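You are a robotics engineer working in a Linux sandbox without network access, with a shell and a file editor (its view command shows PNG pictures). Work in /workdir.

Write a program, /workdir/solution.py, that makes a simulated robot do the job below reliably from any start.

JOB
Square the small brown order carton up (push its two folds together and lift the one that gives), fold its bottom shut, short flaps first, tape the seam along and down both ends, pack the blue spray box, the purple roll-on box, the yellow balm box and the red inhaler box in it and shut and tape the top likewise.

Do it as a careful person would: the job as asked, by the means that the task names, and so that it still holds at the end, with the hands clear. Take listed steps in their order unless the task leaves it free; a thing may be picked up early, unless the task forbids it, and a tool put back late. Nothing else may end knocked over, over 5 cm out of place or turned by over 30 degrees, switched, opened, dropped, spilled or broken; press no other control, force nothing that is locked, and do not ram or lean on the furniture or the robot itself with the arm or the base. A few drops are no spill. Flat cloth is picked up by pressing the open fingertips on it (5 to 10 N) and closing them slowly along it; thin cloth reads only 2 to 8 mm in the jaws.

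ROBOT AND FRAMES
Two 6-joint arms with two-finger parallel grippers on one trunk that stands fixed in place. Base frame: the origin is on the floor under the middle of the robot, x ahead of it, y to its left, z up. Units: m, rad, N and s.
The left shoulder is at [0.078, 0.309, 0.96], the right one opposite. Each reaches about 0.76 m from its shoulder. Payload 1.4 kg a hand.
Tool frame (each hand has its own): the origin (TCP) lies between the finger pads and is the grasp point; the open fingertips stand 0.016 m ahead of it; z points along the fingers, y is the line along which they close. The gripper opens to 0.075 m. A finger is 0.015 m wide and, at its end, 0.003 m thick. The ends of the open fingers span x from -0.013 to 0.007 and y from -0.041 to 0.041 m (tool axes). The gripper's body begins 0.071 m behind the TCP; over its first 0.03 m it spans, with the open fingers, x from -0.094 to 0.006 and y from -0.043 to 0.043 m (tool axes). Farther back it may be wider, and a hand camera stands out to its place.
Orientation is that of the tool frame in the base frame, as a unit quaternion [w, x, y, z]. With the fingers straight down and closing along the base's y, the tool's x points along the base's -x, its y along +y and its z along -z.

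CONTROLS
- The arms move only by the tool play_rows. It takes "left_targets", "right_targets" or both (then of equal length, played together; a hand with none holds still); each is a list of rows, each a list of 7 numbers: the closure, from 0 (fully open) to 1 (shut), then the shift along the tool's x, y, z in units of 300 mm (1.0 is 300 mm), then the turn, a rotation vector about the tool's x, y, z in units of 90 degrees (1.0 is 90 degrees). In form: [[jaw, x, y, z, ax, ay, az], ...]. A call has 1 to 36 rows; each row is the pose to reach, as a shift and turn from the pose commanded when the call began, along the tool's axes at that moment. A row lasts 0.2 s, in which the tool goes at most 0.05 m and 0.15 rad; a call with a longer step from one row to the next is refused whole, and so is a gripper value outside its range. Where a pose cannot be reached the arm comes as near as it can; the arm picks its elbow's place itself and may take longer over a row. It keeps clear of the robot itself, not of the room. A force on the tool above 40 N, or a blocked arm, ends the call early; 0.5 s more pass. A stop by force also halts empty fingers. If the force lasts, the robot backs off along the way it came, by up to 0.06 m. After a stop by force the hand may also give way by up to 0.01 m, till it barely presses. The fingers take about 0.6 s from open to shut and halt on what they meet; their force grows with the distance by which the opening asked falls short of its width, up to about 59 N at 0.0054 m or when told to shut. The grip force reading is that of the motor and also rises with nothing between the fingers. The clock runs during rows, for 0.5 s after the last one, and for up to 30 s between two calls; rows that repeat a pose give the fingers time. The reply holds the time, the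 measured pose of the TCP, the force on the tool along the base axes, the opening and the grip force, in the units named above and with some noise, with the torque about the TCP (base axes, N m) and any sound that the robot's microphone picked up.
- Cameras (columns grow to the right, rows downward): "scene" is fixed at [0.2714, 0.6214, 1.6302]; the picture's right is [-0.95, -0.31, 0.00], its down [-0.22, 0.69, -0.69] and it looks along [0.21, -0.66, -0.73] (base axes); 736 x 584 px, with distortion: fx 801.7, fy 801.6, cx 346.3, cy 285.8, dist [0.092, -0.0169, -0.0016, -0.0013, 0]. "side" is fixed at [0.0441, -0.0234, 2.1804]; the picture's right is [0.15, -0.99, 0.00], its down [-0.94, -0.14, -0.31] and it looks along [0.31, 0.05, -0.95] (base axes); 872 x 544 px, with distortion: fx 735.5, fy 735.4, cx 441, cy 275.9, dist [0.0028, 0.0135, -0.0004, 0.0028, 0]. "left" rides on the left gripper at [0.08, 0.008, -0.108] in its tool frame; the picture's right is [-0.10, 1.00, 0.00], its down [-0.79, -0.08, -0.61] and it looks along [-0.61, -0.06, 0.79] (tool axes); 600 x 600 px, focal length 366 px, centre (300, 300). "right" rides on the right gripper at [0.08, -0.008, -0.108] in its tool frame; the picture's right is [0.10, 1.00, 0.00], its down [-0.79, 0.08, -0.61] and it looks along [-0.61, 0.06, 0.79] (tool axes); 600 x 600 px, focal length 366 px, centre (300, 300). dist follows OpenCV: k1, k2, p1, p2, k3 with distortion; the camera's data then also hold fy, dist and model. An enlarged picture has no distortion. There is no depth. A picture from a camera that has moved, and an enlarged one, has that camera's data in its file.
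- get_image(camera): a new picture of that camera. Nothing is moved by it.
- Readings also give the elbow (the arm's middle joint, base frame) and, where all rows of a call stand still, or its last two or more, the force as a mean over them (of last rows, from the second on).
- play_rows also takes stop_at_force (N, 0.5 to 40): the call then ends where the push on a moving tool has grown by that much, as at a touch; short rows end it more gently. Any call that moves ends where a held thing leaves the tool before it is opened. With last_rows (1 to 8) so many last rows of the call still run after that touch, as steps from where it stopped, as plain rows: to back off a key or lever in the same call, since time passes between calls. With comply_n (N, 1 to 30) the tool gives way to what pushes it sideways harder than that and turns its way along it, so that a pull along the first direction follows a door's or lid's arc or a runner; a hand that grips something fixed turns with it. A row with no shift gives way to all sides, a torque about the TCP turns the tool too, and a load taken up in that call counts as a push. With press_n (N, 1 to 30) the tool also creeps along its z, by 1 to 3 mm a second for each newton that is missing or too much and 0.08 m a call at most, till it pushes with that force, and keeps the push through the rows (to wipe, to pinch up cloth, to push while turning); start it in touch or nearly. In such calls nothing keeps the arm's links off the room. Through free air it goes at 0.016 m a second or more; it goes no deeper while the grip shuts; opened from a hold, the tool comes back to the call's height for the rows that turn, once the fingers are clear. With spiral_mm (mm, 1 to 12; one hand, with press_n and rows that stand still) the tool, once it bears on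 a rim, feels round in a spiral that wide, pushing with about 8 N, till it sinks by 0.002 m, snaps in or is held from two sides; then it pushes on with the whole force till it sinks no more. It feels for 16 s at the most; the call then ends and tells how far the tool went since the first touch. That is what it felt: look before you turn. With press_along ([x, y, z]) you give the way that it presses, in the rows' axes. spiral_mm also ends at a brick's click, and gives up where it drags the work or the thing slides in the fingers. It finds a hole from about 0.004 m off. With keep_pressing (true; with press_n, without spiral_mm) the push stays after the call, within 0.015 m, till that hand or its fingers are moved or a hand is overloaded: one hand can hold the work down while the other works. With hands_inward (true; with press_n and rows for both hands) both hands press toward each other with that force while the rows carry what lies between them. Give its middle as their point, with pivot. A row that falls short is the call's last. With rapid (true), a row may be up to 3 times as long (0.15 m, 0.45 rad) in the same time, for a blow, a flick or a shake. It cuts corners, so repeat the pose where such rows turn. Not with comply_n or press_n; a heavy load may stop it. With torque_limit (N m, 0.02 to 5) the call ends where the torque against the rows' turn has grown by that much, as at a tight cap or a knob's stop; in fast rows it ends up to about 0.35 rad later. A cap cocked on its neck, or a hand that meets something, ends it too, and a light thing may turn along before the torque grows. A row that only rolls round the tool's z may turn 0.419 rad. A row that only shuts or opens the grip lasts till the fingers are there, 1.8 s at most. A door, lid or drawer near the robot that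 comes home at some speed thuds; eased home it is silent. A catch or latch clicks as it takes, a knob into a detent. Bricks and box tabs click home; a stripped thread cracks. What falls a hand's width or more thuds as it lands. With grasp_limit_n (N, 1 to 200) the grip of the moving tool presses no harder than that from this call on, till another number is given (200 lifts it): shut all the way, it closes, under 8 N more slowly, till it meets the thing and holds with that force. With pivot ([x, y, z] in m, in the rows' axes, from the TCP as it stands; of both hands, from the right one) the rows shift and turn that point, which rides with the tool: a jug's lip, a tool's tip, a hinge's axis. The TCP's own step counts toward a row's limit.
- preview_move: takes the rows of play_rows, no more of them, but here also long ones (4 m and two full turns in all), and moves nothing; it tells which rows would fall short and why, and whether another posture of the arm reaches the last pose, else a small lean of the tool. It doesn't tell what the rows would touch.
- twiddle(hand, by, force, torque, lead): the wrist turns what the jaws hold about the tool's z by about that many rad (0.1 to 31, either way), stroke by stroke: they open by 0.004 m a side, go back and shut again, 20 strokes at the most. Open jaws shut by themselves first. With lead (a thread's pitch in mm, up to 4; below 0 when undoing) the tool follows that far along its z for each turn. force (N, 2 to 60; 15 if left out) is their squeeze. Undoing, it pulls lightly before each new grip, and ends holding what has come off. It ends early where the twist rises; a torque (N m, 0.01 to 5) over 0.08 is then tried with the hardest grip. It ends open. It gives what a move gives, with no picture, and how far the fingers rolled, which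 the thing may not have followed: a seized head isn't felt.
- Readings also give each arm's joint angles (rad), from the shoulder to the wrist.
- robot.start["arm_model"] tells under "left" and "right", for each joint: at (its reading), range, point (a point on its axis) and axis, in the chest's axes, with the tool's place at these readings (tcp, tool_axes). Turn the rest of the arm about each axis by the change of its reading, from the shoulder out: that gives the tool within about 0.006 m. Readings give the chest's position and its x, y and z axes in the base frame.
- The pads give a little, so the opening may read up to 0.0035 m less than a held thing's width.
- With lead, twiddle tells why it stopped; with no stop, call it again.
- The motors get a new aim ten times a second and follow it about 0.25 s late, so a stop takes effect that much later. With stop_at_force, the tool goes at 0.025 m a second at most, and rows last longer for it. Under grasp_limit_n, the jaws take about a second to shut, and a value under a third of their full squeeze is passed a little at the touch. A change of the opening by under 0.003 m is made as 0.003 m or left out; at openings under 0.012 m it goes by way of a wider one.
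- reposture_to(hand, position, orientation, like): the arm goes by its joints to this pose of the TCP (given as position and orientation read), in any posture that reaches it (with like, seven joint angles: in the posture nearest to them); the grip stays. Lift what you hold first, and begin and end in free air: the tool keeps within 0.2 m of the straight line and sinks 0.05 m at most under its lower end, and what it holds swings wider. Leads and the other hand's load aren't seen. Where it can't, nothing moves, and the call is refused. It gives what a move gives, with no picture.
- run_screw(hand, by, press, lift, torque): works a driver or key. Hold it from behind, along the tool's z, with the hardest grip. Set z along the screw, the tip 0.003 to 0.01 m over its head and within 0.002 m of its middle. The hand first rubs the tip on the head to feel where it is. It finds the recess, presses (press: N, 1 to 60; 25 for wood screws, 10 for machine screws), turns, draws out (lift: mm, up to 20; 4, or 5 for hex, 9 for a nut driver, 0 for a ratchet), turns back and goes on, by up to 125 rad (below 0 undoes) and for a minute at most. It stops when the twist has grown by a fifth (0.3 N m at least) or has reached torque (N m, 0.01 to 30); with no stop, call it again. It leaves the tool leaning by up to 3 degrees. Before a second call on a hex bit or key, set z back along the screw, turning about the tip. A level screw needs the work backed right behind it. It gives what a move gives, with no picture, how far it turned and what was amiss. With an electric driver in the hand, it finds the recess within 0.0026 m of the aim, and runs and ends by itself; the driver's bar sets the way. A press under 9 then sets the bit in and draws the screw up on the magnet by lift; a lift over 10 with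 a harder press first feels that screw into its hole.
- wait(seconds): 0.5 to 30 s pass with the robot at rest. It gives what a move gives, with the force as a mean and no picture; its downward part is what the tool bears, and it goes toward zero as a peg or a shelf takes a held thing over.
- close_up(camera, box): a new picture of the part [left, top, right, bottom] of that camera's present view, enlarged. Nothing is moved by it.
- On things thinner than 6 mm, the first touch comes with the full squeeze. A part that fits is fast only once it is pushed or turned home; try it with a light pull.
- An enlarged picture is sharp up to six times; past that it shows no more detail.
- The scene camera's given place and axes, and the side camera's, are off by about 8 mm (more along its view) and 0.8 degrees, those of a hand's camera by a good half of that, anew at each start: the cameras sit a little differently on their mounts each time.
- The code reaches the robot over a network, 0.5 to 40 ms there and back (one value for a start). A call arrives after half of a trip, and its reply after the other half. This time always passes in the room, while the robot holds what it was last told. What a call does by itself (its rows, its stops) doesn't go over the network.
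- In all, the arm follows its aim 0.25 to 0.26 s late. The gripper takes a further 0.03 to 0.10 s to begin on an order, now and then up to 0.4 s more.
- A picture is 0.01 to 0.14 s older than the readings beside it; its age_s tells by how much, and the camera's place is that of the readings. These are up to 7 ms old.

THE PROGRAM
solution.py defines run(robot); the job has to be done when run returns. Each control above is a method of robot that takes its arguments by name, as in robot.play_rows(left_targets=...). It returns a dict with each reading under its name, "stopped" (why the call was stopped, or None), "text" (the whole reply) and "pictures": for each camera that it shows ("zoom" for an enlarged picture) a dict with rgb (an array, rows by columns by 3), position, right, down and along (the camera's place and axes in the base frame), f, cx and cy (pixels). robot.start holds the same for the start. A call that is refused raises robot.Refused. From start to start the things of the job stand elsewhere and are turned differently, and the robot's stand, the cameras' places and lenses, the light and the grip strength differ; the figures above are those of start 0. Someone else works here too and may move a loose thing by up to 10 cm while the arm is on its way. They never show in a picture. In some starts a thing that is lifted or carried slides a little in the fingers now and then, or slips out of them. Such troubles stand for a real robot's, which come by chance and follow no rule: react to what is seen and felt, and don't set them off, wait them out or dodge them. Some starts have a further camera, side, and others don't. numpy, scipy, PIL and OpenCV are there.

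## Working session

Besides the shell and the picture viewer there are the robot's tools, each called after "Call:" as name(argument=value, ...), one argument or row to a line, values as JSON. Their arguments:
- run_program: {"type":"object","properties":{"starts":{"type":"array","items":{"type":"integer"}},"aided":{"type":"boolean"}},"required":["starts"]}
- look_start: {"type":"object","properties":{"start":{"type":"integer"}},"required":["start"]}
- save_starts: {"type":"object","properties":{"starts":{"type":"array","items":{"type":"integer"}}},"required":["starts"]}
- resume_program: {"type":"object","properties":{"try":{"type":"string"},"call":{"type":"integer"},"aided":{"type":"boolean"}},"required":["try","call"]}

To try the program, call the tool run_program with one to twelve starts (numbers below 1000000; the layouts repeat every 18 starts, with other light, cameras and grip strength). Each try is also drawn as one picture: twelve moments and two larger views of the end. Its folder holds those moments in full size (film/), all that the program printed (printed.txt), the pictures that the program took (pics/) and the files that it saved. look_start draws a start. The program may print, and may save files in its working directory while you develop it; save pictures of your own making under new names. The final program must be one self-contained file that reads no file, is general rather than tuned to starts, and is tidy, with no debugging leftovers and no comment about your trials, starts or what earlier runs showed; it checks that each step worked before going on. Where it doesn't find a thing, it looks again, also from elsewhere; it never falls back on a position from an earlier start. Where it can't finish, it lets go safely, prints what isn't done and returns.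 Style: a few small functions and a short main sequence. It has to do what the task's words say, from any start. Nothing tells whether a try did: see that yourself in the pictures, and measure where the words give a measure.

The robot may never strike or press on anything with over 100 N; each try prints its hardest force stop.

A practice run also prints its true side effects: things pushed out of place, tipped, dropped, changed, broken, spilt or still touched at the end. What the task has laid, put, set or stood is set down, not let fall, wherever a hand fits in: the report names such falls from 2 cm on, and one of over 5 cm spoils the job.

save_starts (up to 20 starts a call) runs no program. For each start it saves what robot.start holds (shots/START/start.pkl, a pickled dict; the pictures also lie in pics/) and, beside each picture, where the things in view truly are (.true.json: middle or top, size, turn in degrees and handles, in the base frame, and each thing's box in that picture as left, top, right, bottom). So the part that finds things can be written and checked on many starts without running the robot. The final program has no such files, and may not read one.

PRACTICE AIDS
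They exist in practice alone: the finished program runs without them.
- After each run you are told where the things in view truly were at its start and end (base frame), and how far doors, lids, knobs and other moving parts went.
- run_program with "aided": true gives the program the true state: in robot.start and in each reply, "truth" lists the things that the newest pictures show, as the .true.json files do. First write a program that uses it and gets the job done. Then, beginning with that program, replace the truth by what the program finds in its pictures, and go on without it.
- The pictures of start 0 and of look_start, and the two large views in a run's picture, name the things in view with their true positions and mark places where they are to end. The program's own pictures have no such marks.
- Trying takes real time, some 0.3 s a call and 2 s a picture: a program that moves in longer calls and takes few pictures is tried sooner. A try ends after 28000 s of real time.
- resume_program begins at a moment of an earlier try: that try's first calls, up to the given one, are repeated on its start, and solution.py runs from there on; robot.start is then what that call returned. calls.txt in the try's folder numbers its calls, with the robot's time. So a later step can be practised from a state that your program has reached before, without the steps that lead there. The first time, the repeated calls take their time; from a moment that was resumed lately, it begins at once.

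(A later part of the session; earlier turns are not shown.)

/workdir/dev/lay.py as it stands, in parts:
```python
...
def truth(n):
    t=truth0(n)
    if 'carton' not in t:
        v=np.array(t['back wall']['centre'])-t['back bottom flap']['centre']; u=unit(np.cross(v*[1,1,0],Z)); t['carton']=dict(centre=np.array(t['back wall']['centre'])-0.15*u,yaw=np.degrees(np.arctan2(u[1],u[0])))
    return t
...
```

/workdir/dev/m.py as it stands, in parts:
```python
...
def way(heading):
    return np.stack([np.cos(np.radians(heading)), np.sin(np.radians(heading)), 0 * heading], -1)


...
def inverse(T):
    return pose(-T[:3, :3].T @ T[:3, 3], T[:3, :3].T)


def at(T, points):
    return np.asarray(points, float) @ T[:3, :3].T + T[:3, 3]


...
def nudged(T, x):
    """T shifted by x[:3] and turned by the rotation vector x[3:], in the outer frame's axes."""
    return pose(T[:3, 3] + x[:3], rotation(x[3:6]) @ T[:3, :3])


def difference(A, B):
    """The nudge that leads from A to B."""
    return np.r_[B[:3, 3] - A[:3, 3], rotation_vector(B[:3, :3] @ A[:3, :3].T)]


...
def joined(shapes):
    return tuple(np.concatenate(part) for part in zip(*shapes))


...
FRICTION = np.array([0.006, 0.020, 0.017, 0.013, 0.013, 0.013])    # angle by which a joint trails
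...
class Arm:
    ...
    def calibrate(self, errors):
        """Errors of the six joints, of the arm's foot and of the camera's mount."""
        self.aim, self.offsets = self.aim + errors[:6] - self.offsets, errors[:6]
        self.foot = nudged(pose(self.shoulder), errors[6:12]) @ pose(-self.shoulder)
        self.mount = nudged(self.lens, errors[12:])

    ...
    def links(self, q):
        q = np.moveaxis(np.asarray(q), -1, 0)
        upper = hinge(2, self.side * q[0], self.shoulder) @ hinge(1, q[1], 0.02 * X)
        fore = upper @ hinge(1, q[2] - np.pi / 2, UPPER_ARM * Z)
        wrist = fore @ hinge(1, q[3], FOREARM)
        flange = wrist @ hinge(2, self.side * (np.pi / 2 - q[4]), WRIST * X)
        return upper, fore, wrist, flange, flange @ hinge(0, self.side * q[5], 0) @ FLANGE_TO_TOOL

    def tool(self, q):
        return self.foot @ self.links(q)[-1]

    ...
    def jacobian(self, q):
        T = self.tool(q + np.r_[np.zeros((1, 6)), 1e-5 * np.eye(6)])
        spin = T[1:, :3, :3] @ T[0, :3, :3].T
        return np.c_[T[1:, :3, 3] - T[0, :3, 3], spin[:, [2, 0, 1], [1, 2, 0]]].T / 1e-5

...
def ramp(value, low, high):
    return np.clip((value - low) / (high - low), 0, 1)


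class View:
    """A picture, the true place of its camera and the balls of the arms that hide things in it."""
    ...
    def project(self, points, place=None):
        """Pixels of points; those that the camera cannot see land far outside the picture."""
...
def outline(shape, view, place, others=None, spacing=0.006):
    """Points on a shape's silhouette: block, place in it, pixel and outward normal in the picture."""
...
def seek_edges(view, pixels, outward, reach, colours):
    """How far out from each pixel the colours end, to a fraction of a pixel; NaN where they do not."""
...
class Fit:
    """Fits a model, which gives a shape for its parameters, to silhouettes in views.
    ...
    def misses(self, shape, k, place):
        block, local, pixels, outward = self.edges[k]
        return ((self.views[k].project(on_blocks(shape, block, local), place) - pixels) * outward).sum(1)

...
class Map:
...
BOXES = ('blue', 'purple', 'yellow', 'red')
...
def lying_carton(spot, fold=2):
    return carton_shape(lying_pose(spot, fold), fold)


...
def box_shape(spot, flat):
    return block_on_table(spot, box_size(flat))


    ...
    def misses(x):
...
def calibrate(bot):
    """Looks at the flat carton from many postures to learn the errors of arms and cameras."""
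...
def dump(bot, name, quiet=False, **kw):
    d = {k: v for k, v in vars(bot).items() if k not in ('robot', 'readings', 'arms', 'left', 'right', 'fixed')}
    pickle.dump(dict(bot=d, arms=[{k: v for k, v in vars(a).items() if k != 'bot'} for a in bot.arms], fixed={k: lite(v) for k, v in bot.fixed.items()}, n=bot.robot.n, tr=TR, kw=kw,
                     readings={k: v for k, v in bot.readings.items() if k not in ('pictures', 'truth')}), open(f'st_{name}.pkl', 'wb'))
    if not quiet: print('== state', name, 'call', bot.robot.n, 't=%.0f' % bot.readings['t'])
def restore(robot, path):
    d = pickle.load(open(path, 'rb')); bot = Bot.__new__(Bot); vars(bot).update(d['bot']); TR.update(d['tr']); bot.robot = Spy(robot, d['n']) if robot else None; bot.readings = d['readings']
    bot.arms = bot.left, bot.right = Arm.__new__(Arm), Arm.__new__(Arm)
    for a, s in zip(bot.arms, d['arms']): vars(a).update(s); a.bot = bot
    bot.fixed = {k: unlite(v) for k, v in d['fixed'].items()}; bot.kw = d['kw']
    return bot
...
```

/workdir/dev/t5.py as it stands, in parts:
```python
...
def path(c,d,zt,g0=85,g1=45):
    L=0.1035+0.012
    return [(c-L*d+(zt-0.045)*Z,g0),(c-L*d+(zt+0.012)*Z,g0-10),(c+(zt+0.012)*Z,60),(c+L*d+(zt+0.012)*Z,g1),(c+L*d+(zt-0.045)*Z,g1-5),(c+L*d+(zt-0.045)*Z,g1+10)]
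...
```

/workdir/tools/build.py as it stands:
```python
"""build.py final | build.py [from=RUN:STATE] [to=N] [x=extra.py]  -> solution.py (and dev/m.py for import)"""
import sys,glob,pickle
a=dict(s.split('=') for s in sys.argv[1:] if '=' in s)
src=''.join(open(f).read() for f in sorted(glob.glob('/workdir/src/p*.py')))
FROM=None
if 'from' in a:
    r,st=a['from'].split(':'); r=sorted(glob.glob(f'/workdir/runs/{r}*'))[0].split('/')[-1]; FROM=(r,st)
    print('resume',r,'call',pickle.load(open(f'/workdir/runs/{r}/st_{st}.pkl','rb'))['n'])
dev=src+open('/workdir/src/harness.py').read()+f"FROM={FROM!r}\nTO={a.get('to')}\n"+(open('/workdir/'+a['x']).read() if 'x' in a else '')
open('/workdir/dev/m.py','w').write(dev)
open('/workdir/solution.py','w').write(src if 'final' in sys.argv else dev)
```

```bash
cd /workdir; python3 tools/build.py >/dev/null; cat > dev/c5a.py <<'E'
import sys; sys.path.insert(0,'/workdir/dev')
from m import *
ims=[]
for n in (3,9):
    d=pickle.load(open(f'/workdir/runs/068_start{n}/D.pkl','rb'))
    for o in d['D']:
        if o['tag']=='jaws' and o['arm']=='right':
            rgb=cv2.imdecode(o['jpg'],1); v=View(dict(o['pic'],rgb=rgb)); lens=d['lens'][o['arm']]
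            im=rgb[...,::-1].copy()
            for s in (-1,1):
                for p in ([0.006,s*o['op']/2,0.016],[-0.006,s*o['op']/2,0.016],[0.006,s*(o['op']/2+0.003),0.016],[0.006,s*o['op']/2,-0.02]):
                    px=v.project(np.array(p),lens); cv2.circle(im,tuple(np.round(px).astype(int)),2,(0,0,255),-1)
            ims.append(im[200:600]); print(o['op'])
cv2.imwrite('/workdir/v/a.png',np.vstack([np.hstack(ims[:3]),np.hstack(ims[3:])]))
E
python3 dev/c5a.py
```

```text
0.0
0.04
0.0751
0.0
0.04
0.075
```

View /workdir/v/a.png

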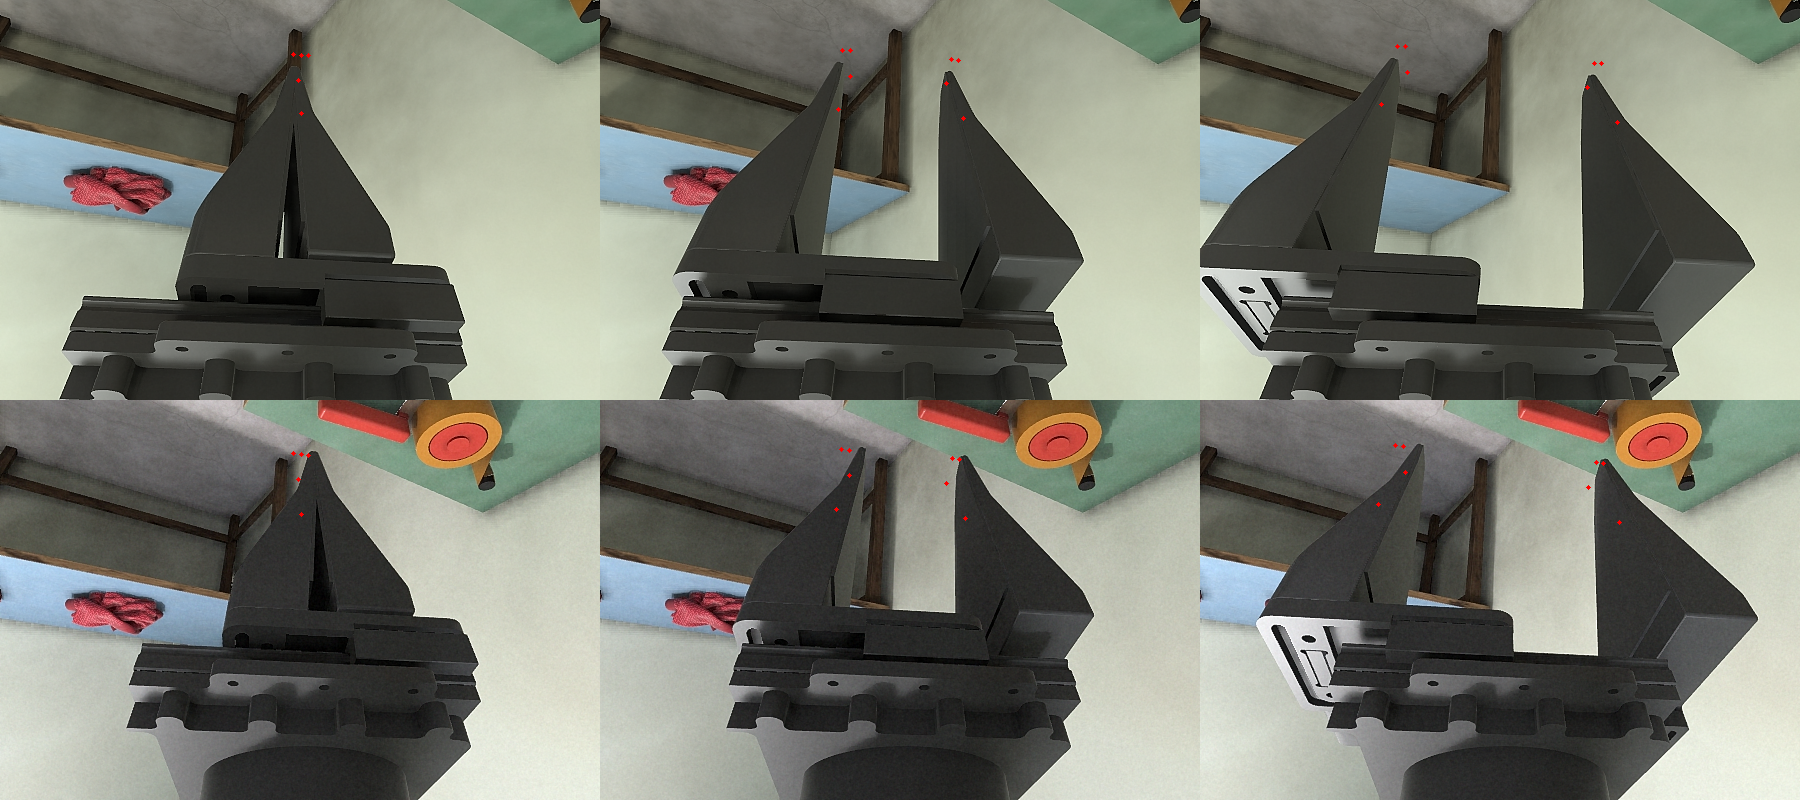

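```bash
cd /workdir; cat > dev/c5b.py <<'E'
import sys; sys.path.insert(0,'/workdir/dev')
from m import *
import lay
def scene(n):
    t=lay.truth(n); sh={k.split()[0]:box_shape(np.r_[b['centre'][:2],b['yaw']],b['centre'][2]<0.77) for k,b in t.items() if k.endswith('box') and k.split()[0] in BOXES}
    k=t['carton']; sh['brown']=lying_carton(np.r_[(np.array(k['centre'])+0.075*way(k['yaw']))[:2],k['yaw']]); return sh
def tips(rgbs):
    im=np.max([cv2.GaussianBlur(r.astype(np.float32),(0,0),0.7).max(-1) for r in rgbs],0)
    return im
if __name__=='__main__':
  for n in map(int,sys.argv[1:]):
    d=pickle.load(open(f'/workdir/runs/068_start{n}/D.pkl','rb')); sh=scene(n); S=joined(list(sh.values())); bot=restore(None,f'/workdir/runs/068_start{n}/st_1.pkl'); out=[]
    for o in d['D']:
        if o['tag']!='v': continue
        rgb=cv2.imdecode(o['jpg'],1); v=View(dict(o['pic'],rgb=rgb),o['arm'],o['place'],o['balls'],bot.tints[o['arm']])
        cols=('brown','blue','purple','yellow','red','white')
        f=Fit(lambda _:S,[],[],[v],cols,0.025,slack=(0.02,0.06)); v.place=f.places[0]
        f=Fit(lambda _:S,[],[],[v],cols,0.005,slack=(0.02,0.06),spacing=0.004)
        ms=f.misses(S,0,f.places[0]); e=difference(o['place'],f.places[0])
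        print(n,o['arm'][0],'q%.2f n%d rms %.2f mean %.2f'%(f.quality,f.support,1.48*np.median(abs(ms)),np.median(ms)),(e[:3]*1000).round(0),np.degrees(e[3:]).round(1))
        out.append(dict(arm=o['arm'],q=o['q'],lead=o['lead'],T=f.places[0],cov=f.covariance,quality=f.quality,support=f.support,stated=v.stated,F=o['F']))
    mx={a:tips([cv2.imdecode(o['jpg'],1) for o in d['D'] if o['tag']=='v' and o['arm']==a][:8]) for a in ('left','right')}
    pickle.dump(dict(P=out,mx=mx,lens=d['lens']),open(f'/workdir/runs/068_start{n}/P.pkl','wb'))
E
(python3 dev/c5b.py 3 4 > /tmp/a.txt 2>&1 &  python3 dev/c5b.py 9 13 > /tmp/b.txt 2>&1; wait); awk 'NR%4==0' /tmp/a.txt | head -30;  awk 'NR%4==0' /tmp/b.txt | head -30
```

```text
3 l q0.62 n235 rms 0.20 mean -0.00 [1. 5. 0.] [-0.   0.3  0.2]
3 l q0.66 n216 rms 0.30 mean 0.14 [-1.  2.  1.] [ 0.1 -0.2  0.3]
3 l q0.78 n196 rms 0.22 mean 0.01 [ 2.  7. -2.] [-0.7 -0.2  0.1]
3 l q0.66 n311 rms 0.35 mean 0.15 [-2.  1.  1.] [ 0.5 -0.2  0.9]
3 l q0.45 n181 rms 0.24 mean 0.06 [-0.  4.  0.] [-0.5 -0.8  0.1]
3 l q0.51 n193 rms 0.26 mean 0.12 [-3.  2.  0.] [ 0.4 -1.   0.4]
3 l q0.60 n214 rms 0.31 mean 0.06 [2. 2. 2.] [-1.  -0.1  0.4]
3 r q0.73 n264 rms 0.19 mean 0.01 [ 2.  4. -1.] [-0.1 -0.4 -0.1]
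3 r q0.90 n148 rms 0.24 mean 0.02 [4. 5. 1.] [ 0.3  0.2 -0.1]
3 r q0.50 n209 rms 0.59 mean 0.04 [-2.  1.  3.] [-0.3 -0.9 -0.2]
3 r q0.54 n275 rms 0.59 mean 0.38 [-2.  5. -4.] [-0.6 -0.5  0.6]
3 r q0.65 n299 rms 0.35 mean 0.17 [-1.  4.  1.] [-0.5  0.2  0.5]
3 r q0.75 n163 rms 0.11 mean 0.00 [-0.  3. -2.] [ 0.3 -0.3  0.3]
4 l q0.42 n111 rms 0.21 mean 0.01 [-1. -6. -0.] [-0.1 -0.2 -0.7]
4 l q0.87 n256 rms 0.18 mean -0.02 [-4. -5. -1.] [-0.2 -0.2 -0.7]
4 l q0.82 n231 rms 0.19 mean 0.03 [-2. -4.  1.] [ 0.1  0.3 -0.5]
4 l q0.66 n214 rms 0.23 mean 0.04 [-7. -1. -0.] [-0.2  0.  -0.9]
4 l q0.56 n224 rms 0.35 mean 0.06 [-5. -1.  1.] [-0.4 -0.5 -0.7]
4 l q0.44 n193 rms 0.27 mean 0.09 [-1. -2.  0.] [ 0.   0.1 -0.7]
4 l q0.50 n255 rms 0.57 mean 0.25 [-6. -8. -0.] [ 0.6 -1.  -0.7]
4 r q0.88 n292 rms 0.24 mean 0.02 [-7. -2.  0.] [-0.2 -0.1 -0.9]
4 r q0.64 n334 rms 0.29 mean 0.06 [-10.  -6.   2.] [-0.1  0.1 -0.9]
4 r q0.53 n271 rms 0.26 mean 0.01 [-10.  -4.  -2.] [ 0.2 -0.2 -0.7]
4 r q0.62 n259 rms 0.35 mean 0.11 [-6. -4. -4.] [-0.2 -0.7 -0.5]
4 r q0.32 n181 rms 0.29 mean 0.08 [-3. -5. -5.] [-0.4 -0.6 -1. ]
4 r q0.33 n81 rms 0.33 mean 0.02 [-8. -8.  0.] [-0.   0.2 -1. ]
4 r q0.72 n234 rms 0.32 mean 0.07 [-6. -9. -2.] [ 0.5  0.2 -0.5]
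9 l q0.69 n231 rms 0.22 mean 0.01 [-11.   5.  -4.] [ 0.3  0.9 -0.4]
9 l q0.61 n207 rms 0.39 mean 0.11 [ 2. -3.  3.] [ 0.6 -0.8  0.1]
9 l q0.64 n217 rms 0.38 mean 0.05 [ 2. -4.  3.] [ 0.7 -0.8  0.1]
9 l q0.62 n398 rms 0.23 mean 0.08 [2. 1. 5.] [-0.3 -0.6  0.8]
9 l q0.63 n327 rms 0.28 mean 0.16 [-8.  2. -3.] [ 0.  -0.9  1.3]
9 l q0.68 n233 rms 0.26 mean 0.12 [-5. -5. 10.] [-1.1  0.5  0.6]
9 l q0.57 n277 rms 0.21 mean 0.10 [-12.   1.  -1.] [-0.5  0.1  0.2]
9 r q0.55 n91 rms 0.23 mean 0.01 [11. -2.  0.] [ 0.3  0.4 -0.7]
9 r q0.88 n245 rms 0.16 mean 0.03 [5. 0. 0.] [-0.2  0.3 -0. ]
9 r q0.67 n224 rms 0.30 mean -0.01 [ 5. -2.  1.] [ 0.2  0.  -0.3]
9 r q0.80 n299 rms 0.34 mean 0.14 [2. 1. 1.] [-0.8 -0.  -0.3]
9 r q0.67 n327 rms 0.22 mean 0.09 [ 3. -2. -1.] [-0.2  0.1  0.4]
9 r q0.96 n165 rms 0.12 mean -0.00 [5. 2. 1.] [-0.1  0.  -0.5]
13 l q0.65 n213 rms 0.24 mean -0.01 [-13.  -4.   4.] [ 0.2 -0.5  0.3]
13 l q0.68 n252 rms 0.26 mean 0.06 [-6. -2.  1.] [ 0.5 -0.  -1.2]
13 l q0.63 n224 rms 0.18 mean 0.01 [-5. -1.  4.] [-0.1  0.7 -0.3]
13 l q0.71 n232 rms 0.19 mean 0.00 [-6. -5.  6.] [ 0.1  1.  -0.2]
13 l q0.61 n374 rms 0.33 mean 0.08 [-7.  0. -3.] [-0.1  0.4 -0. ]
13 l q0.55 n283 rms 0.42 mean 0.16 [-6. -1.  3.] [-0.3  0.7 -0.5]
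13 l q0.57 n218 rms 0.28 mean 0.05 [-4.  3.  5.] [-1.   1.   0.1]
13 r q0.89 n365 rms 0.23 mean 0.01 [-11.  -3.   0.] [-0.8 -0.1 -0.2]
13 r q0.62 n145 rms 0.27 mean 0.06 [-6. -6. -0.] [ 0.9  0.4 -0. ]
13 r q0.74 n153 rms 0.28 mean 0.01 [-11.  -4.  -1.] [ 0.5 -0.3  0.2]
13 r q0.86 n215 rms 0.17 mean 0.01 [-6. -1. -0.] [-0.4 -0.1  0.6]
13 r q0.45 n205 rms 0.33 mean 0.15 [-11.  -4.  -2.] [0.3 0.  0.4]
13 r q0.59 n77 rms 0.08 mean -0.01 [-10.  -4.   1.] [ 0.6 -0.2  0.6]
13 r q0.88 n131 rms 0.18 mean 0.00 [-11.  -5.  -2.] [ 0.  -0.8  0.7]
```

```bash
cd /workdir; cat > dev/c5c.py <<'E'
import sys; sys.path.insert(0,'/workdir/dev')
from c5b import *
ims=[]
for n,idx in ((3,(18,22,38)),(9,(16,24,40))):
    d=pickle.load(open(f'/workdir/runs/068_start{n}/D.pkl','rb')); P=pickle.load(open(f'/workdir/runs/068_start{n}/P.pkl','rb'))['P']; S=joined(list(scene(n).values())); bot=restore(None,f'/workdir/runs/068_start{n}/st_1.pkl')
    D=[o for o in d['D'] if o['tag']=='v']
    for i in idx:
        o=D[i]; v=View(dict(o['pic'],rgb=cv2.imdecode(o['jpg'],1)),o['arm'],P[i]['T'],o['balls'],bot.tints[o['arm']])
        im=cv2.imdecode(o['jpg'],1)[...,::-1].copy()
        b,l,px,out=outline(S,v,v.place,None,0.005); off=seek_edges(v,px,out,3,('brown','blue','purple','yellow','red','white'))
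        for p,f in zip(px,off): cv2.circle(im,tuple(np.round(p).astype(int)),1,(0,0,255) if np.isnan(f) else (255,255,0) if abs(f)<1 else (255,0,255),-1)
        ims.append(im)
cv2.imwrite('/workdir/v/a.png',np.vstack([np.hstack(ims[:3]),np.hstack(ims[3:])]))
E
python3 dev/c5c.py
```

```text
(no output)
```

View /workdir/v/a.png

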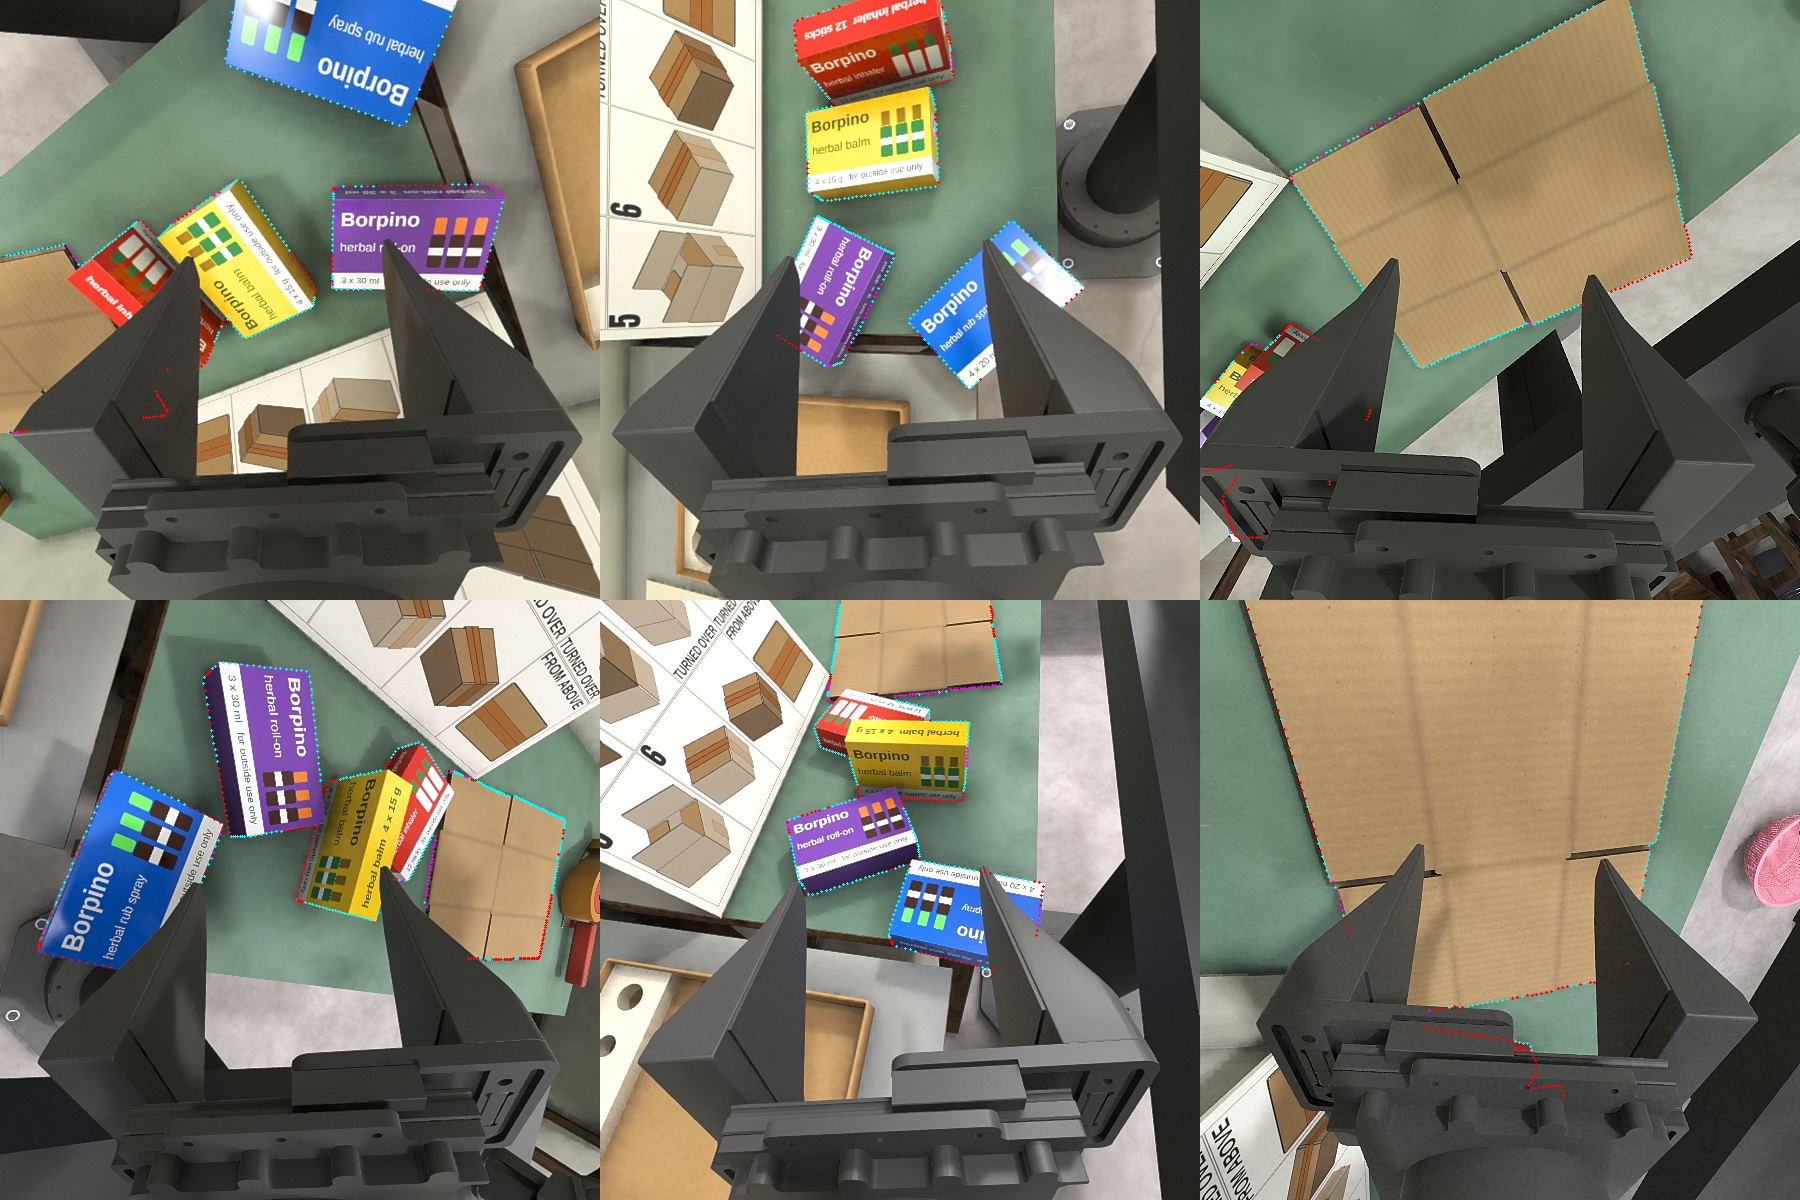

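```bash
cd /workdir; cat > dev/c5d.py <<'E'
import sys; sys.path.insert(0,'/workdir/dev')
from m import *
np.set_printoptions(precision=2,suppress=True,linewidth=200)
D=[]
for i,n in enumerate((3,4,9,13)):
    d=pickle.load(open(f'/workdir/runs/068_start{n}/P.pkl','rb')); bot=restore(None,f'/workdir/runs/068_start{n}/st_1.pkl')
    for a in bot.arms: a.calibrate(np.zeros(18))
    for o in d['P']:
        if o['support']<120: continue
        a=getattr(bot,o['arm']); o['i']=i; o['a']=2*i+(o['arm']=='right'); o['A']=a
        o['W']=np.linalg.cholesky(np.linalg.inv(o['cov']*0.4**2+np.diag([0.0004**2]*3+[0.001**2]*3))).T
        def U(q):
            up,fo,wr,fl,T=a.links(q); return 9.81*(1.0*at(up,[0,0,.13])[2]+1.0*at(fo,[.12,0,.05])[2]+0.45*at(wr,[.04,0,.03])[2]+0.75*at(T,[-0.04,0,-0.1])[2])
        o['g']=np.array([(U(o['q']+1e-4*e)-U(o['q']))/1e-4 for e in np.eye(6)]); D.append(o)
def sk(v): return np.cross(np.eye(3),v)
def solve(feats,verbose=True,lin=None):
  q0={a:np.zeros(6) for a in range(8)}
  for it in range(2):
    cols={}; rows=[]
    for o in D:
        a=o['A']; q=o['q']+q0[o['a']]; F=a.tool(q); C=F@a.lens; p=C[:3,3]; J=a.jacobian(q); J[:3]+=np.cross(J[3:].T,p-F[:3,3]).T; y=difference(C,o['T'])+J@q0[o['a']]; R=F[:3,:3]; f={}; o['p']=p; o['F_']=F
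        for j in range(6):
            f[('off',o['a'],j)]=J[:,j]*0.03
            if 'flex' in feats: f[('flex',0,j)]=-J[:,j]*o['g'][j]*0.01
            if 'flexa' in feats: f[('flexa',o['a'],j)]=-J[:,j]*o['g'][j]*0.01
            if 'play' in feats: f[('play',0,j)]=-J[:,j]*np.tanh(o['g'][j]/0.1)*0.01
            if 'playa' in feats: f[('playa',o['a'],j)]=-J[:,j]*np.tanh(o['g'][j]/0.1)*0.01
            if 'dir' in feats: f[('dir',0,j)]=-J[:,j]*o['lead'][j]/FRICTION[j]*0.01
            if 'dira' in feats: f[('dira',o['a'],j)]=-J[:,j]*o['lead'][j]/FRICTION[j]*0.005
            if 'gain' in feats: f[('gain',o['a'],j)]=J[:,j]*(o['q'][j]-[0,0.3,1.5,1,1.57,0][j])*0.01
            if 'sin' in feats: f[('sin',o['a'],j)]=J[:,j]*np.sin(o['q'][j])*0.01; f[('cos',o['a'],j)]=J[:,j]*np.cos(o['q'][j])*0.01
        L=a.links(q)
        for j in range(3):
            f[('camp',o['a'],j)]=np.r_[R[:,j],0,0,0]*0.004; f[('camr',o['a'],j)]=np.r_[0,0,0,R[:,j]]*0.008
            if 'base' in feats: f[('basep',o['a'],j)]=np.r_[np.eye(3)[j],0,0,0]*0.003; f[('baser',o['a'],j)]=np.r_[np.cross(np.eye(3)[j],p-a.shoulder),np.eye(3)[j]]*0.01
            if 'trunk' in feats: f[('trp',o['i'],j)]=np.r_[np.eye(3)[j],0,0,0]*0.003; f[('trr',o['i'],j)]=np.r_[np.cross(np.eye(3)[j],p-[0,0,.96]),np.eye(3)[j]]*0.01
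            for k in range(4):
                if 'linkp' in feats: f[('linkp%d'%k,o['a'],j)]=np.r_[L[k][:3,j],0,0,0]*0.002
                if 'linkr' in feats: f[('linkr%d'%k,o['a'],j)]=np.r_[np.cross(L[k][:3,j],p-L[k][:3,3]),L[k][:3,j]]*0.005
                if 'linkP' in feats: f[('linkP%d'%k,0,j)]=np.r_[L[k][:3,j],0,0,0]*0.002
        f[('obj',o['i'],0)]=np.r_[X,0,0,0]*0.0005; f[('obj',o['i'],1)]=np.r_[Y,0,0,0]*0.0005
        for k in f: cols.setdefault(k,len(cols))
        rows.append((f,y,o['W']))
    A=np.zeros((len(D),6,len(cols)))
    for a,(f,y,W) in zip(A,rows):
        for k,v in f.items(): a[:,cols[k]]=v
    Yv=np.array([r[1] for r in rows]); W=np.array([r[2] for r in rows]); w=np.ones(len(D))
    for _ in range(6):
        B=(W@A*w[:,None,None]).reshape(-1,len(cols)); x=np.linalg.solve(B.T@B+np.eye(len(cols)),B.T@(np.einsum('nij,nj->ni',W,Yv)*w[:,None]).ravel()); e=Yv-A@x; chi=np.linalg.norm(np.einsum('nij,nj->ni',W,e),axis=1)/6**.5; w=1/np.sqrt(1+(chi/2)**2)
    q0={a:np.array([x[cols[('off',a,j)]] for j in range(6)])*0.03 for a in range(8)}
  et=np.array([v[:3]+np.cross(v[3:],o['F_'][:3,3]-o['p']) for v,o in zip(e,D)])
  ev=-0.5*(np.linalg.slogdet(B.T@B+np.eye(len(cols)))[1]+x@x+(6*4*np.log(1+(chi/2)**2)).sum())
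  print(feats,'ev %.0f chi med %.2f'%(ev,np.median(chi)),'tcp mad',1.48*np.median(abs(et),0)*1000,'rot',np.degrees(1.48*np.median(abs(e[:,3:]),0)))
  if verbose:
        sc=dict(off=np.degrees(.03),flex=10,flexa=10,play=np.degrees(.01),playa=.573,dir=np.degrees(.01),dira=.286,gain=1,camp=4,camr=np.degrees(.008),basep=3,baser=np.degrees(.01),obj=.5,tab=1,sin=.573,cos=.573,trp=3,trr=.573)
        for n,a in sorted({k[:2] for k in cols}): print('   ',n,a,np.array([x[cols[(n,a,j)]] for j in range(6) if (n,a,j) in cols])*sc.get(n,2 if n[4] in 'pP' else .286) if len(n)>4 or n in sc else '')
  return e
if __name__=='__main__':
    print(len(D))
    for f in ((),('dir',),('dira',),('dir','flex'),('dir','flexa'),('dir','play'),('dir','playa'),('dir','gain'),('dir','base'),('dir','trunk'),('dir','sin'),('dir','linkp'),('dir','linkr'),('dir','linkP'),('dir','linkp','linkr','base')): solve(f,False)
E
sed -i 's/sc.get(n,2 if n\[4\] in .pP. else .286) if len(n)>4 or n in sc else ..)/(sc[n] if n in sc else 2 if n[4] in "pP" else .286))/' dev/c5d.py; time python3 dev/c5d.py
```

```text
203
() ev -5384 chi med 4.98 tcp mad [2.42 2.41 2.63] rot [0.52 0.63 0.35]
('dir',) ev -5270 chi med 4.93 tcp mad [2.48 2.48 2.42] rot [0.51 0.66 0.31]
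('dira',) ev -5048 chi med 4.57 tcp mad [2.34 2.09 2.08] rot [0.42 0.59 0.3 ]
('dir', 'flex') ev -5082 chi med 4.73 tcp mad [2.25 2.37 2.28] rot [0.47 0.6  0.3 ]
('dir', 'flexa') ev -4937 chi med 4.42 tcp mad [2.12 2.44 1.96] rot [0.43 0.56 0.32]
('dir', 'play') ev -5237 chi med 4.87 tcp mad [2.5  2.55 2.31] rot [0.51 0.63 0.31]
('dir', 'playa') ev -5134 chi med 4.66 tcp mad [2.38 2.19 2.27] rot [0.49 0.53 0.29]
('dir', 'gain') ev -4894 chi med 4.19 tcp mad [2.21 2.32 2.22] rot [0.39 0.49 0.31]
('dir', 'base') ev -3198 chi med 2.44 tcp mad [1.26 1.23 1.01] rot [0.28 0.3  0.23]
('dir', 'trunk') ev -3451 chi med 2.74 tcp mad [1.39 1.34 1.1 ] rot [0.36 0.3  0.24]
('dir', 'sin') ev -4839 chi med 3.98 tcp mad [1.96 2.21 2.11] rot [0.41 0.47 0.27]
('dir', 'linkp') ev -4711 chi med 4.07 tcp mad [1.82 2.24 1.54] rot [0.52 0.54 0.35]
('dir', 'linkr') ev -5077 chi med 4.14 tcp mad [2.26 2.26 2.28] rot [0.41 0.53 0.25]
('dir', 'linkP') ev -5154 chi med 4.81 tcp mad [2.18 2.48 2.3 ] rot [0.54 0.62 0.31]
('dir', 'linkp', 'linkr', 'base') ev -3153 chi med 2.18 tcp mad [1.18 1.16 0.96] rot [0.26 0.29 0.2 ]
real	0m5.221s
user	0m8.572s
sys	0m0.184s
```

```bash
cd /workdir; cat > dev/c5e.py <<'E'
from c5d import *
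e=solve(('dir','base'),True)
for f in (('dir','base','flex'),('dira','base'),('dir','base','play'),('dir','base','gain'),('dir','base','sin'),('dir','base','flexa'),('dir','base','playa'),('dir','base','linkP'),('dir','base','trunk')): solve(f,False)
E
cd dev; python3 c5e.py
```

```text
('dir', 'base') ev -3198 chi med 2.44 tcp mad [1.26 1.23 1.01] rot [0.28 0.3  0.23]
    basep 0 [-5.29  0.56 -3.99]
    basep 1 [ 8.59  3.65 -4.75]
    basep 2 [ 0.52 -0.13 -2.29]
    basep 3 [-9.85 -2.66 -1.89]
    basep 4 [-2.76 -0.93 -0.49]
    basep 5 [ 6.95 -0.14 -3.81]
    basep 6 [-13.72   0.3   -4.24]
    basep 7 [-8.   -1.84  0.91]
    baser 0 [ 0.25 -0.93 -0.04]
    baser 1 [-0.24 -1.24 -0.05]
    baser 2 [ 0.52 -1.12 -0.01]
    baser 3 [-0.04 -1.09 -0.02]
    baser 4 [ 0.6  -1.84 -0.06]
    baser 5 [ 0.   -0.98 -0.02]
    baser 6 [0.99 0.24 0.04]
    baser 7 [-0.2  -0.38 -0.02]
    camp 0 [-3.13  5.45 -5.01]
    camp 1 [3.22 1.34 1.66]
    camp 2 [ 2.24 -3.28 -3.03]
    camp 3 [-0.67  1.96 -2.38]
    camp 4 [ 9.84  6.   -4.57]
    camp 5 [  5.47  -5.39 -12.22]
    camp 6 [-3.21 -3.79  6.46]
    camp 7 [0.55 4.   1.08]
    camr 0 [ 0.17  0.08 -0.19]
    camr 1 [-0.05  0.04 -0.38]
    camr 2 [ 0.24 -0.57  0.09]
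    camr 3 [-0.28 -0.16  0.14]
    camr 4 [-0.07  0.23 -0.13]
    camr 5 [ 0.05 -0.28  0.27]
    camr 6 [-0.22  0.58  0.19]
    camr 7 [ 0.01 -0.19  0.16]
    dir 0 [0.13 0.09 0.06 0.14 0.22 0.15]
    obj 0 [0.09 0.12]
    obj 1 [-0.26 -0.08]
    obj 2 [ 0.12 -0.03]
    obj 3 [-0.6  -0.04]
    off 0 [ 0.33  0.56 -0.41 -0.94  0.4   0.37]
    off 1 [-0.41  0.59  0.44  1.95 -1.16 -4.66]
    off 2 [ 0.12  0.79  0.05  0.07 -0.13  0.06]
    off 3 [-0.21  0.77  0.06 -2.18 -0.72  2.76]
    off 4 [ 0.5   1.16  0.25 -0.84  1.14 -0.39]
    off 5 [-0.15  0.64  0.24  1.8  -0.39  1.79]
    off 6 [-0.4  -1.03 -0.21 -2.49 -1.32 -1.25]
    off 7 [-0.21  0.44  0.59 -2.78 -0.31  3.91]
('dir', 'base', 'flex') ev -2946 chi med 2.20 tcp mad [1.09 1.19 0.86] rot [0.23 0.27 0.2 ]
('dira', 'base') ev -3120 chi med 2.25 tcp mad [1.3  1.25 1.11] rot [0.28 0.3  0.22]
('dir', 'base', 'play') ev -2996 chi med 2.23 tcp mad [1.11 1.13 0.83] rot [0.26 0.3  0.22]
('dir', 'base', 'gain') ev -3018 chi med 2.16 tcp mad [1.2  1.12 0.94] rot [0.22 0.3  0.19]
('dir', 'base', 'sin') ev -2993 chi med 1.98 tcp mad [1.06 1.06 0.96] rot [0.22 0.26 0.17]
('dir', 'base', 'flexa') ev -2989 chi med 2.15 tcp mad [1.11 1.13 0.8 ] rot [0.22 0.28 0.2 ]
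('dir', 'base', 'playa') ev -3005 chi med 2.21 tcp mad [1.09 1.11 0.81] rot [0.24 0.29 0.22]
('dir', 'base', 'linkP') ev -3185 chi med 2.38 tcp mad [1.19 1.2  0.94] rot [0.28 0.3  0.21]
('dir', 'base', 'trunk') ev -3182 chi med 2.42 tcp mad [1.3  1.22 1.04] rot [0.28 0.3  0.23]
```

```bash
cd /workdir; cat > dev/c5f.py <<'E'
from c5d import *
def find_tips(im,v,lens):
    out=[]
    for s in (-1,1):
        p=v.project(np.array([0.0065,s*0.039,0.016]),lens); c,r=np.round(p).astype(int)
        w=im[r-45:r+45,c-45:c+45]; dark=ramp(w,125,95)
        dark=cv2.morphologyEx(dark,cv2.MORPH_OPEN,np.ones((3,3),np.uint8))
        rows=dark.sum(1); top=np.argmax(rows>3); t=top-1+(3-rows[top-1])/(rows[top]-rows[top-1])
        u=(dark[top:top+4]*np.arange(90)).sum()/dark[top:top+4].sum()
        out.append(np.array([u+c-45,t+r-45]))
    return np.array(out)
if __name__=='__main__':
  ims=[]
  for i,n in enumerate((3,4,9,13)):
    d=pickle.load(open(f'/workdir/runs/068_start{n}/P.pkl','rb')); dd=pickle.load(open(f'/workdir/runs/068_start{n}/D.pkl','rb'))
    for h in ('left','right'):
        o=next(o for o in dd['D'] if o['arm']==h); v=View(dict(o['pic'],rgb=np.zeros((600,600,3)))); lens=d['lens'][h]
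        tp=find_tips(d['mx'][h],v,lens); ims.append(d['mx'][h][200:330,150:450])
        f=least_squares(lambda x:np.r_[(v.project(np.array([[0.0065,s*0.039,0.016] for s in (-1,1)]),nudged(lens,x*np.repeat([.005,.007],3)))-tp).ravel()/0.5,x],np.zeros(6)).x*np.repeat([5,.4],3)
        E=np.array([difference(o['A'].tool(o['q']),o['T']@inverse(nudged(lens,f*np.repeat([.001,np.pi/180],3)))) for o in D if o['a']==2*i+(h=='right')])
        print(n,h,'mount from tips',f,' tcp err mean',E[:,:3].mean(0)*1000,'sd',E[:,:3].std(0)*1000,'rot',np.degrees(E[:,3:]).mean(0),np.degrees(E[:,3:]).std(0))
  cv2.imwrite('/workdir/v/a.png',np.vstack([np.hstack(ims[:4]),np.hstack(ims[4:])]))
E
cd dev; python3 c5f.py
```

```text
3 left mount from tips [-2.03  4.61 -1.12 -0.04 -0.04 -0.09]  tcp err mean [-2.64 -1.62  1.62] sd [2.69 3.04 2.2 ] rot [ 0.01 -1.46  0.12] [0.61 0.45 0.24]
3 right mount from tips [ 3.35  2.35  4.27 -0.06  0.08  0.02]  tcp err mean [ 1.71  0.25 -3.14] sd [4.32 5.03 4.3 ] rot [-1.73  0.54  3.88] [2.61 2.14 0.86]
4 left mount from tips [ 0.76 -4.49  0.06  0.17  0.01 -0.13]  tcp err mean [-2.5   0.48 -0.8 ] sd [1.99 2.81 3.05] rot [ 1.   -0.35 -0.33] [0.55 0.51 0.37]
4 right mount from tips [-1.2   2.21  0.5  -0.05 -0.01  0.02]  tcp err mean [-6.03 -1.17  3.2 ] sd [3.74 4.18 3.45] rot [ 2.31 -1.59 -2.24] [1.13 0.89 0.56]
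9 left mount from tips [ 9.63  5.52 -1.44 -0.13  0.12  0.05]  tcp err mean [-3.07 -0.06 -2.48] sd [2.17 2.6  4.35] rot [ 1.7  -2.08 -0.29] [0.32 0.52 0.42]
9 right mount from tips [ 4.93 -5.49 -9.9  -0.06 -0.01  0.24]  tcp err mean [ 1.23 -0.12 -2.5 ] sd [2.59 4.59 3.76] rot [ 1.16  0.98 -1.48] [1.87 0.96 0.41]
13 left mount from tips [-2.58 -3.83 11.7  -0.15  0.06  0.33]  tcp err mean [-9.56 -2.58  5.91] sd [3.61 6.05 4.36] rot [-1.67 -1.67 -1.08] [1.04 1.44 0.68]
13 right mount from tips [-0.34  3.68  4.49 -0.05  0.03 -0.03]  tcp err mean [-5.39 -3.78  1.87] sd [3.06 5.34 3.53] rot [ 1.69 -1.09 -3.09] [1.71 1.35 1.06][ WARN:0@0.847] global loadsave.cpp:1063 imwrite_ Unsupported depth image for selected encoder is fallbacked to CV_8U.
```

View /workdir/v/a.png

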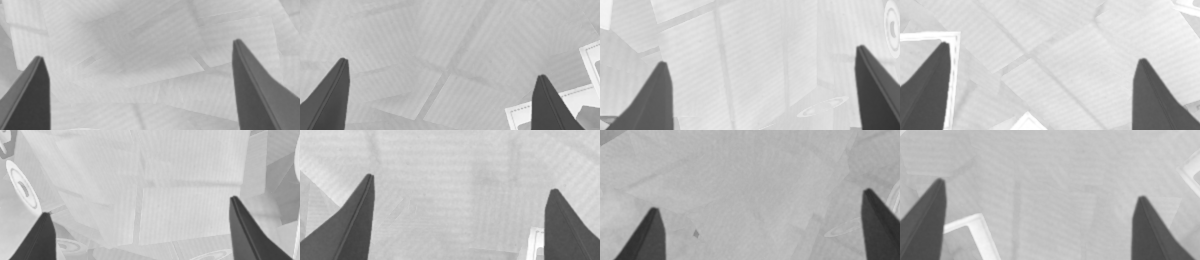

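```bash
cd /workdir
cat > dev/c5g.py <<'E'
from c5d import *
e=solve(('dir','base'),False)
r=[]
for v,o in zip(e,D):
    a=o['A']; J=a.jacobian(o['q']); J[:3]+=np.cross(J[3:].T,o['p']-a.tool(o['q'])[:3,3]).T
    A=o['W']@J; r.append(np.linalg.solve(A.T@A+np.eye(6)/0.005**2,A.T@o['W']@v))
print(np.degrees(1.48*np.median(np.abs(r),0)),np.degrees(np.std(r,0)))
solve(('dir','base','flex','play'),True)
E
cd dev; python3 c5g.py | grep -v -e base[pr] -e cam -e obj -e off
```

```text
('dir', 'base') ev -3198 chi med 2.44 tcp mad [1.26 1.23 1.01] rot [0.28 0.3  0.23]
[0.18 0.19 0.23 0.22 0.26 0.27] [0.3  0.29 0.26 0.36 0.3  0.32]
('dir', 'base', 'flex', 'play') ev -2920 chi med 2.13 tcp mad [1.08 1.13 0.86] rot [0.23 0.28 0.21]
    dir 0 [0.11 0.09 0.04 0.09 0.15 0.15]
    flex 0 [ 0.    0.62 -0.43  7.2   8.21  0.06]
    play 0 [0.   0.18 0.15 0.15 0.14 0.09]
```

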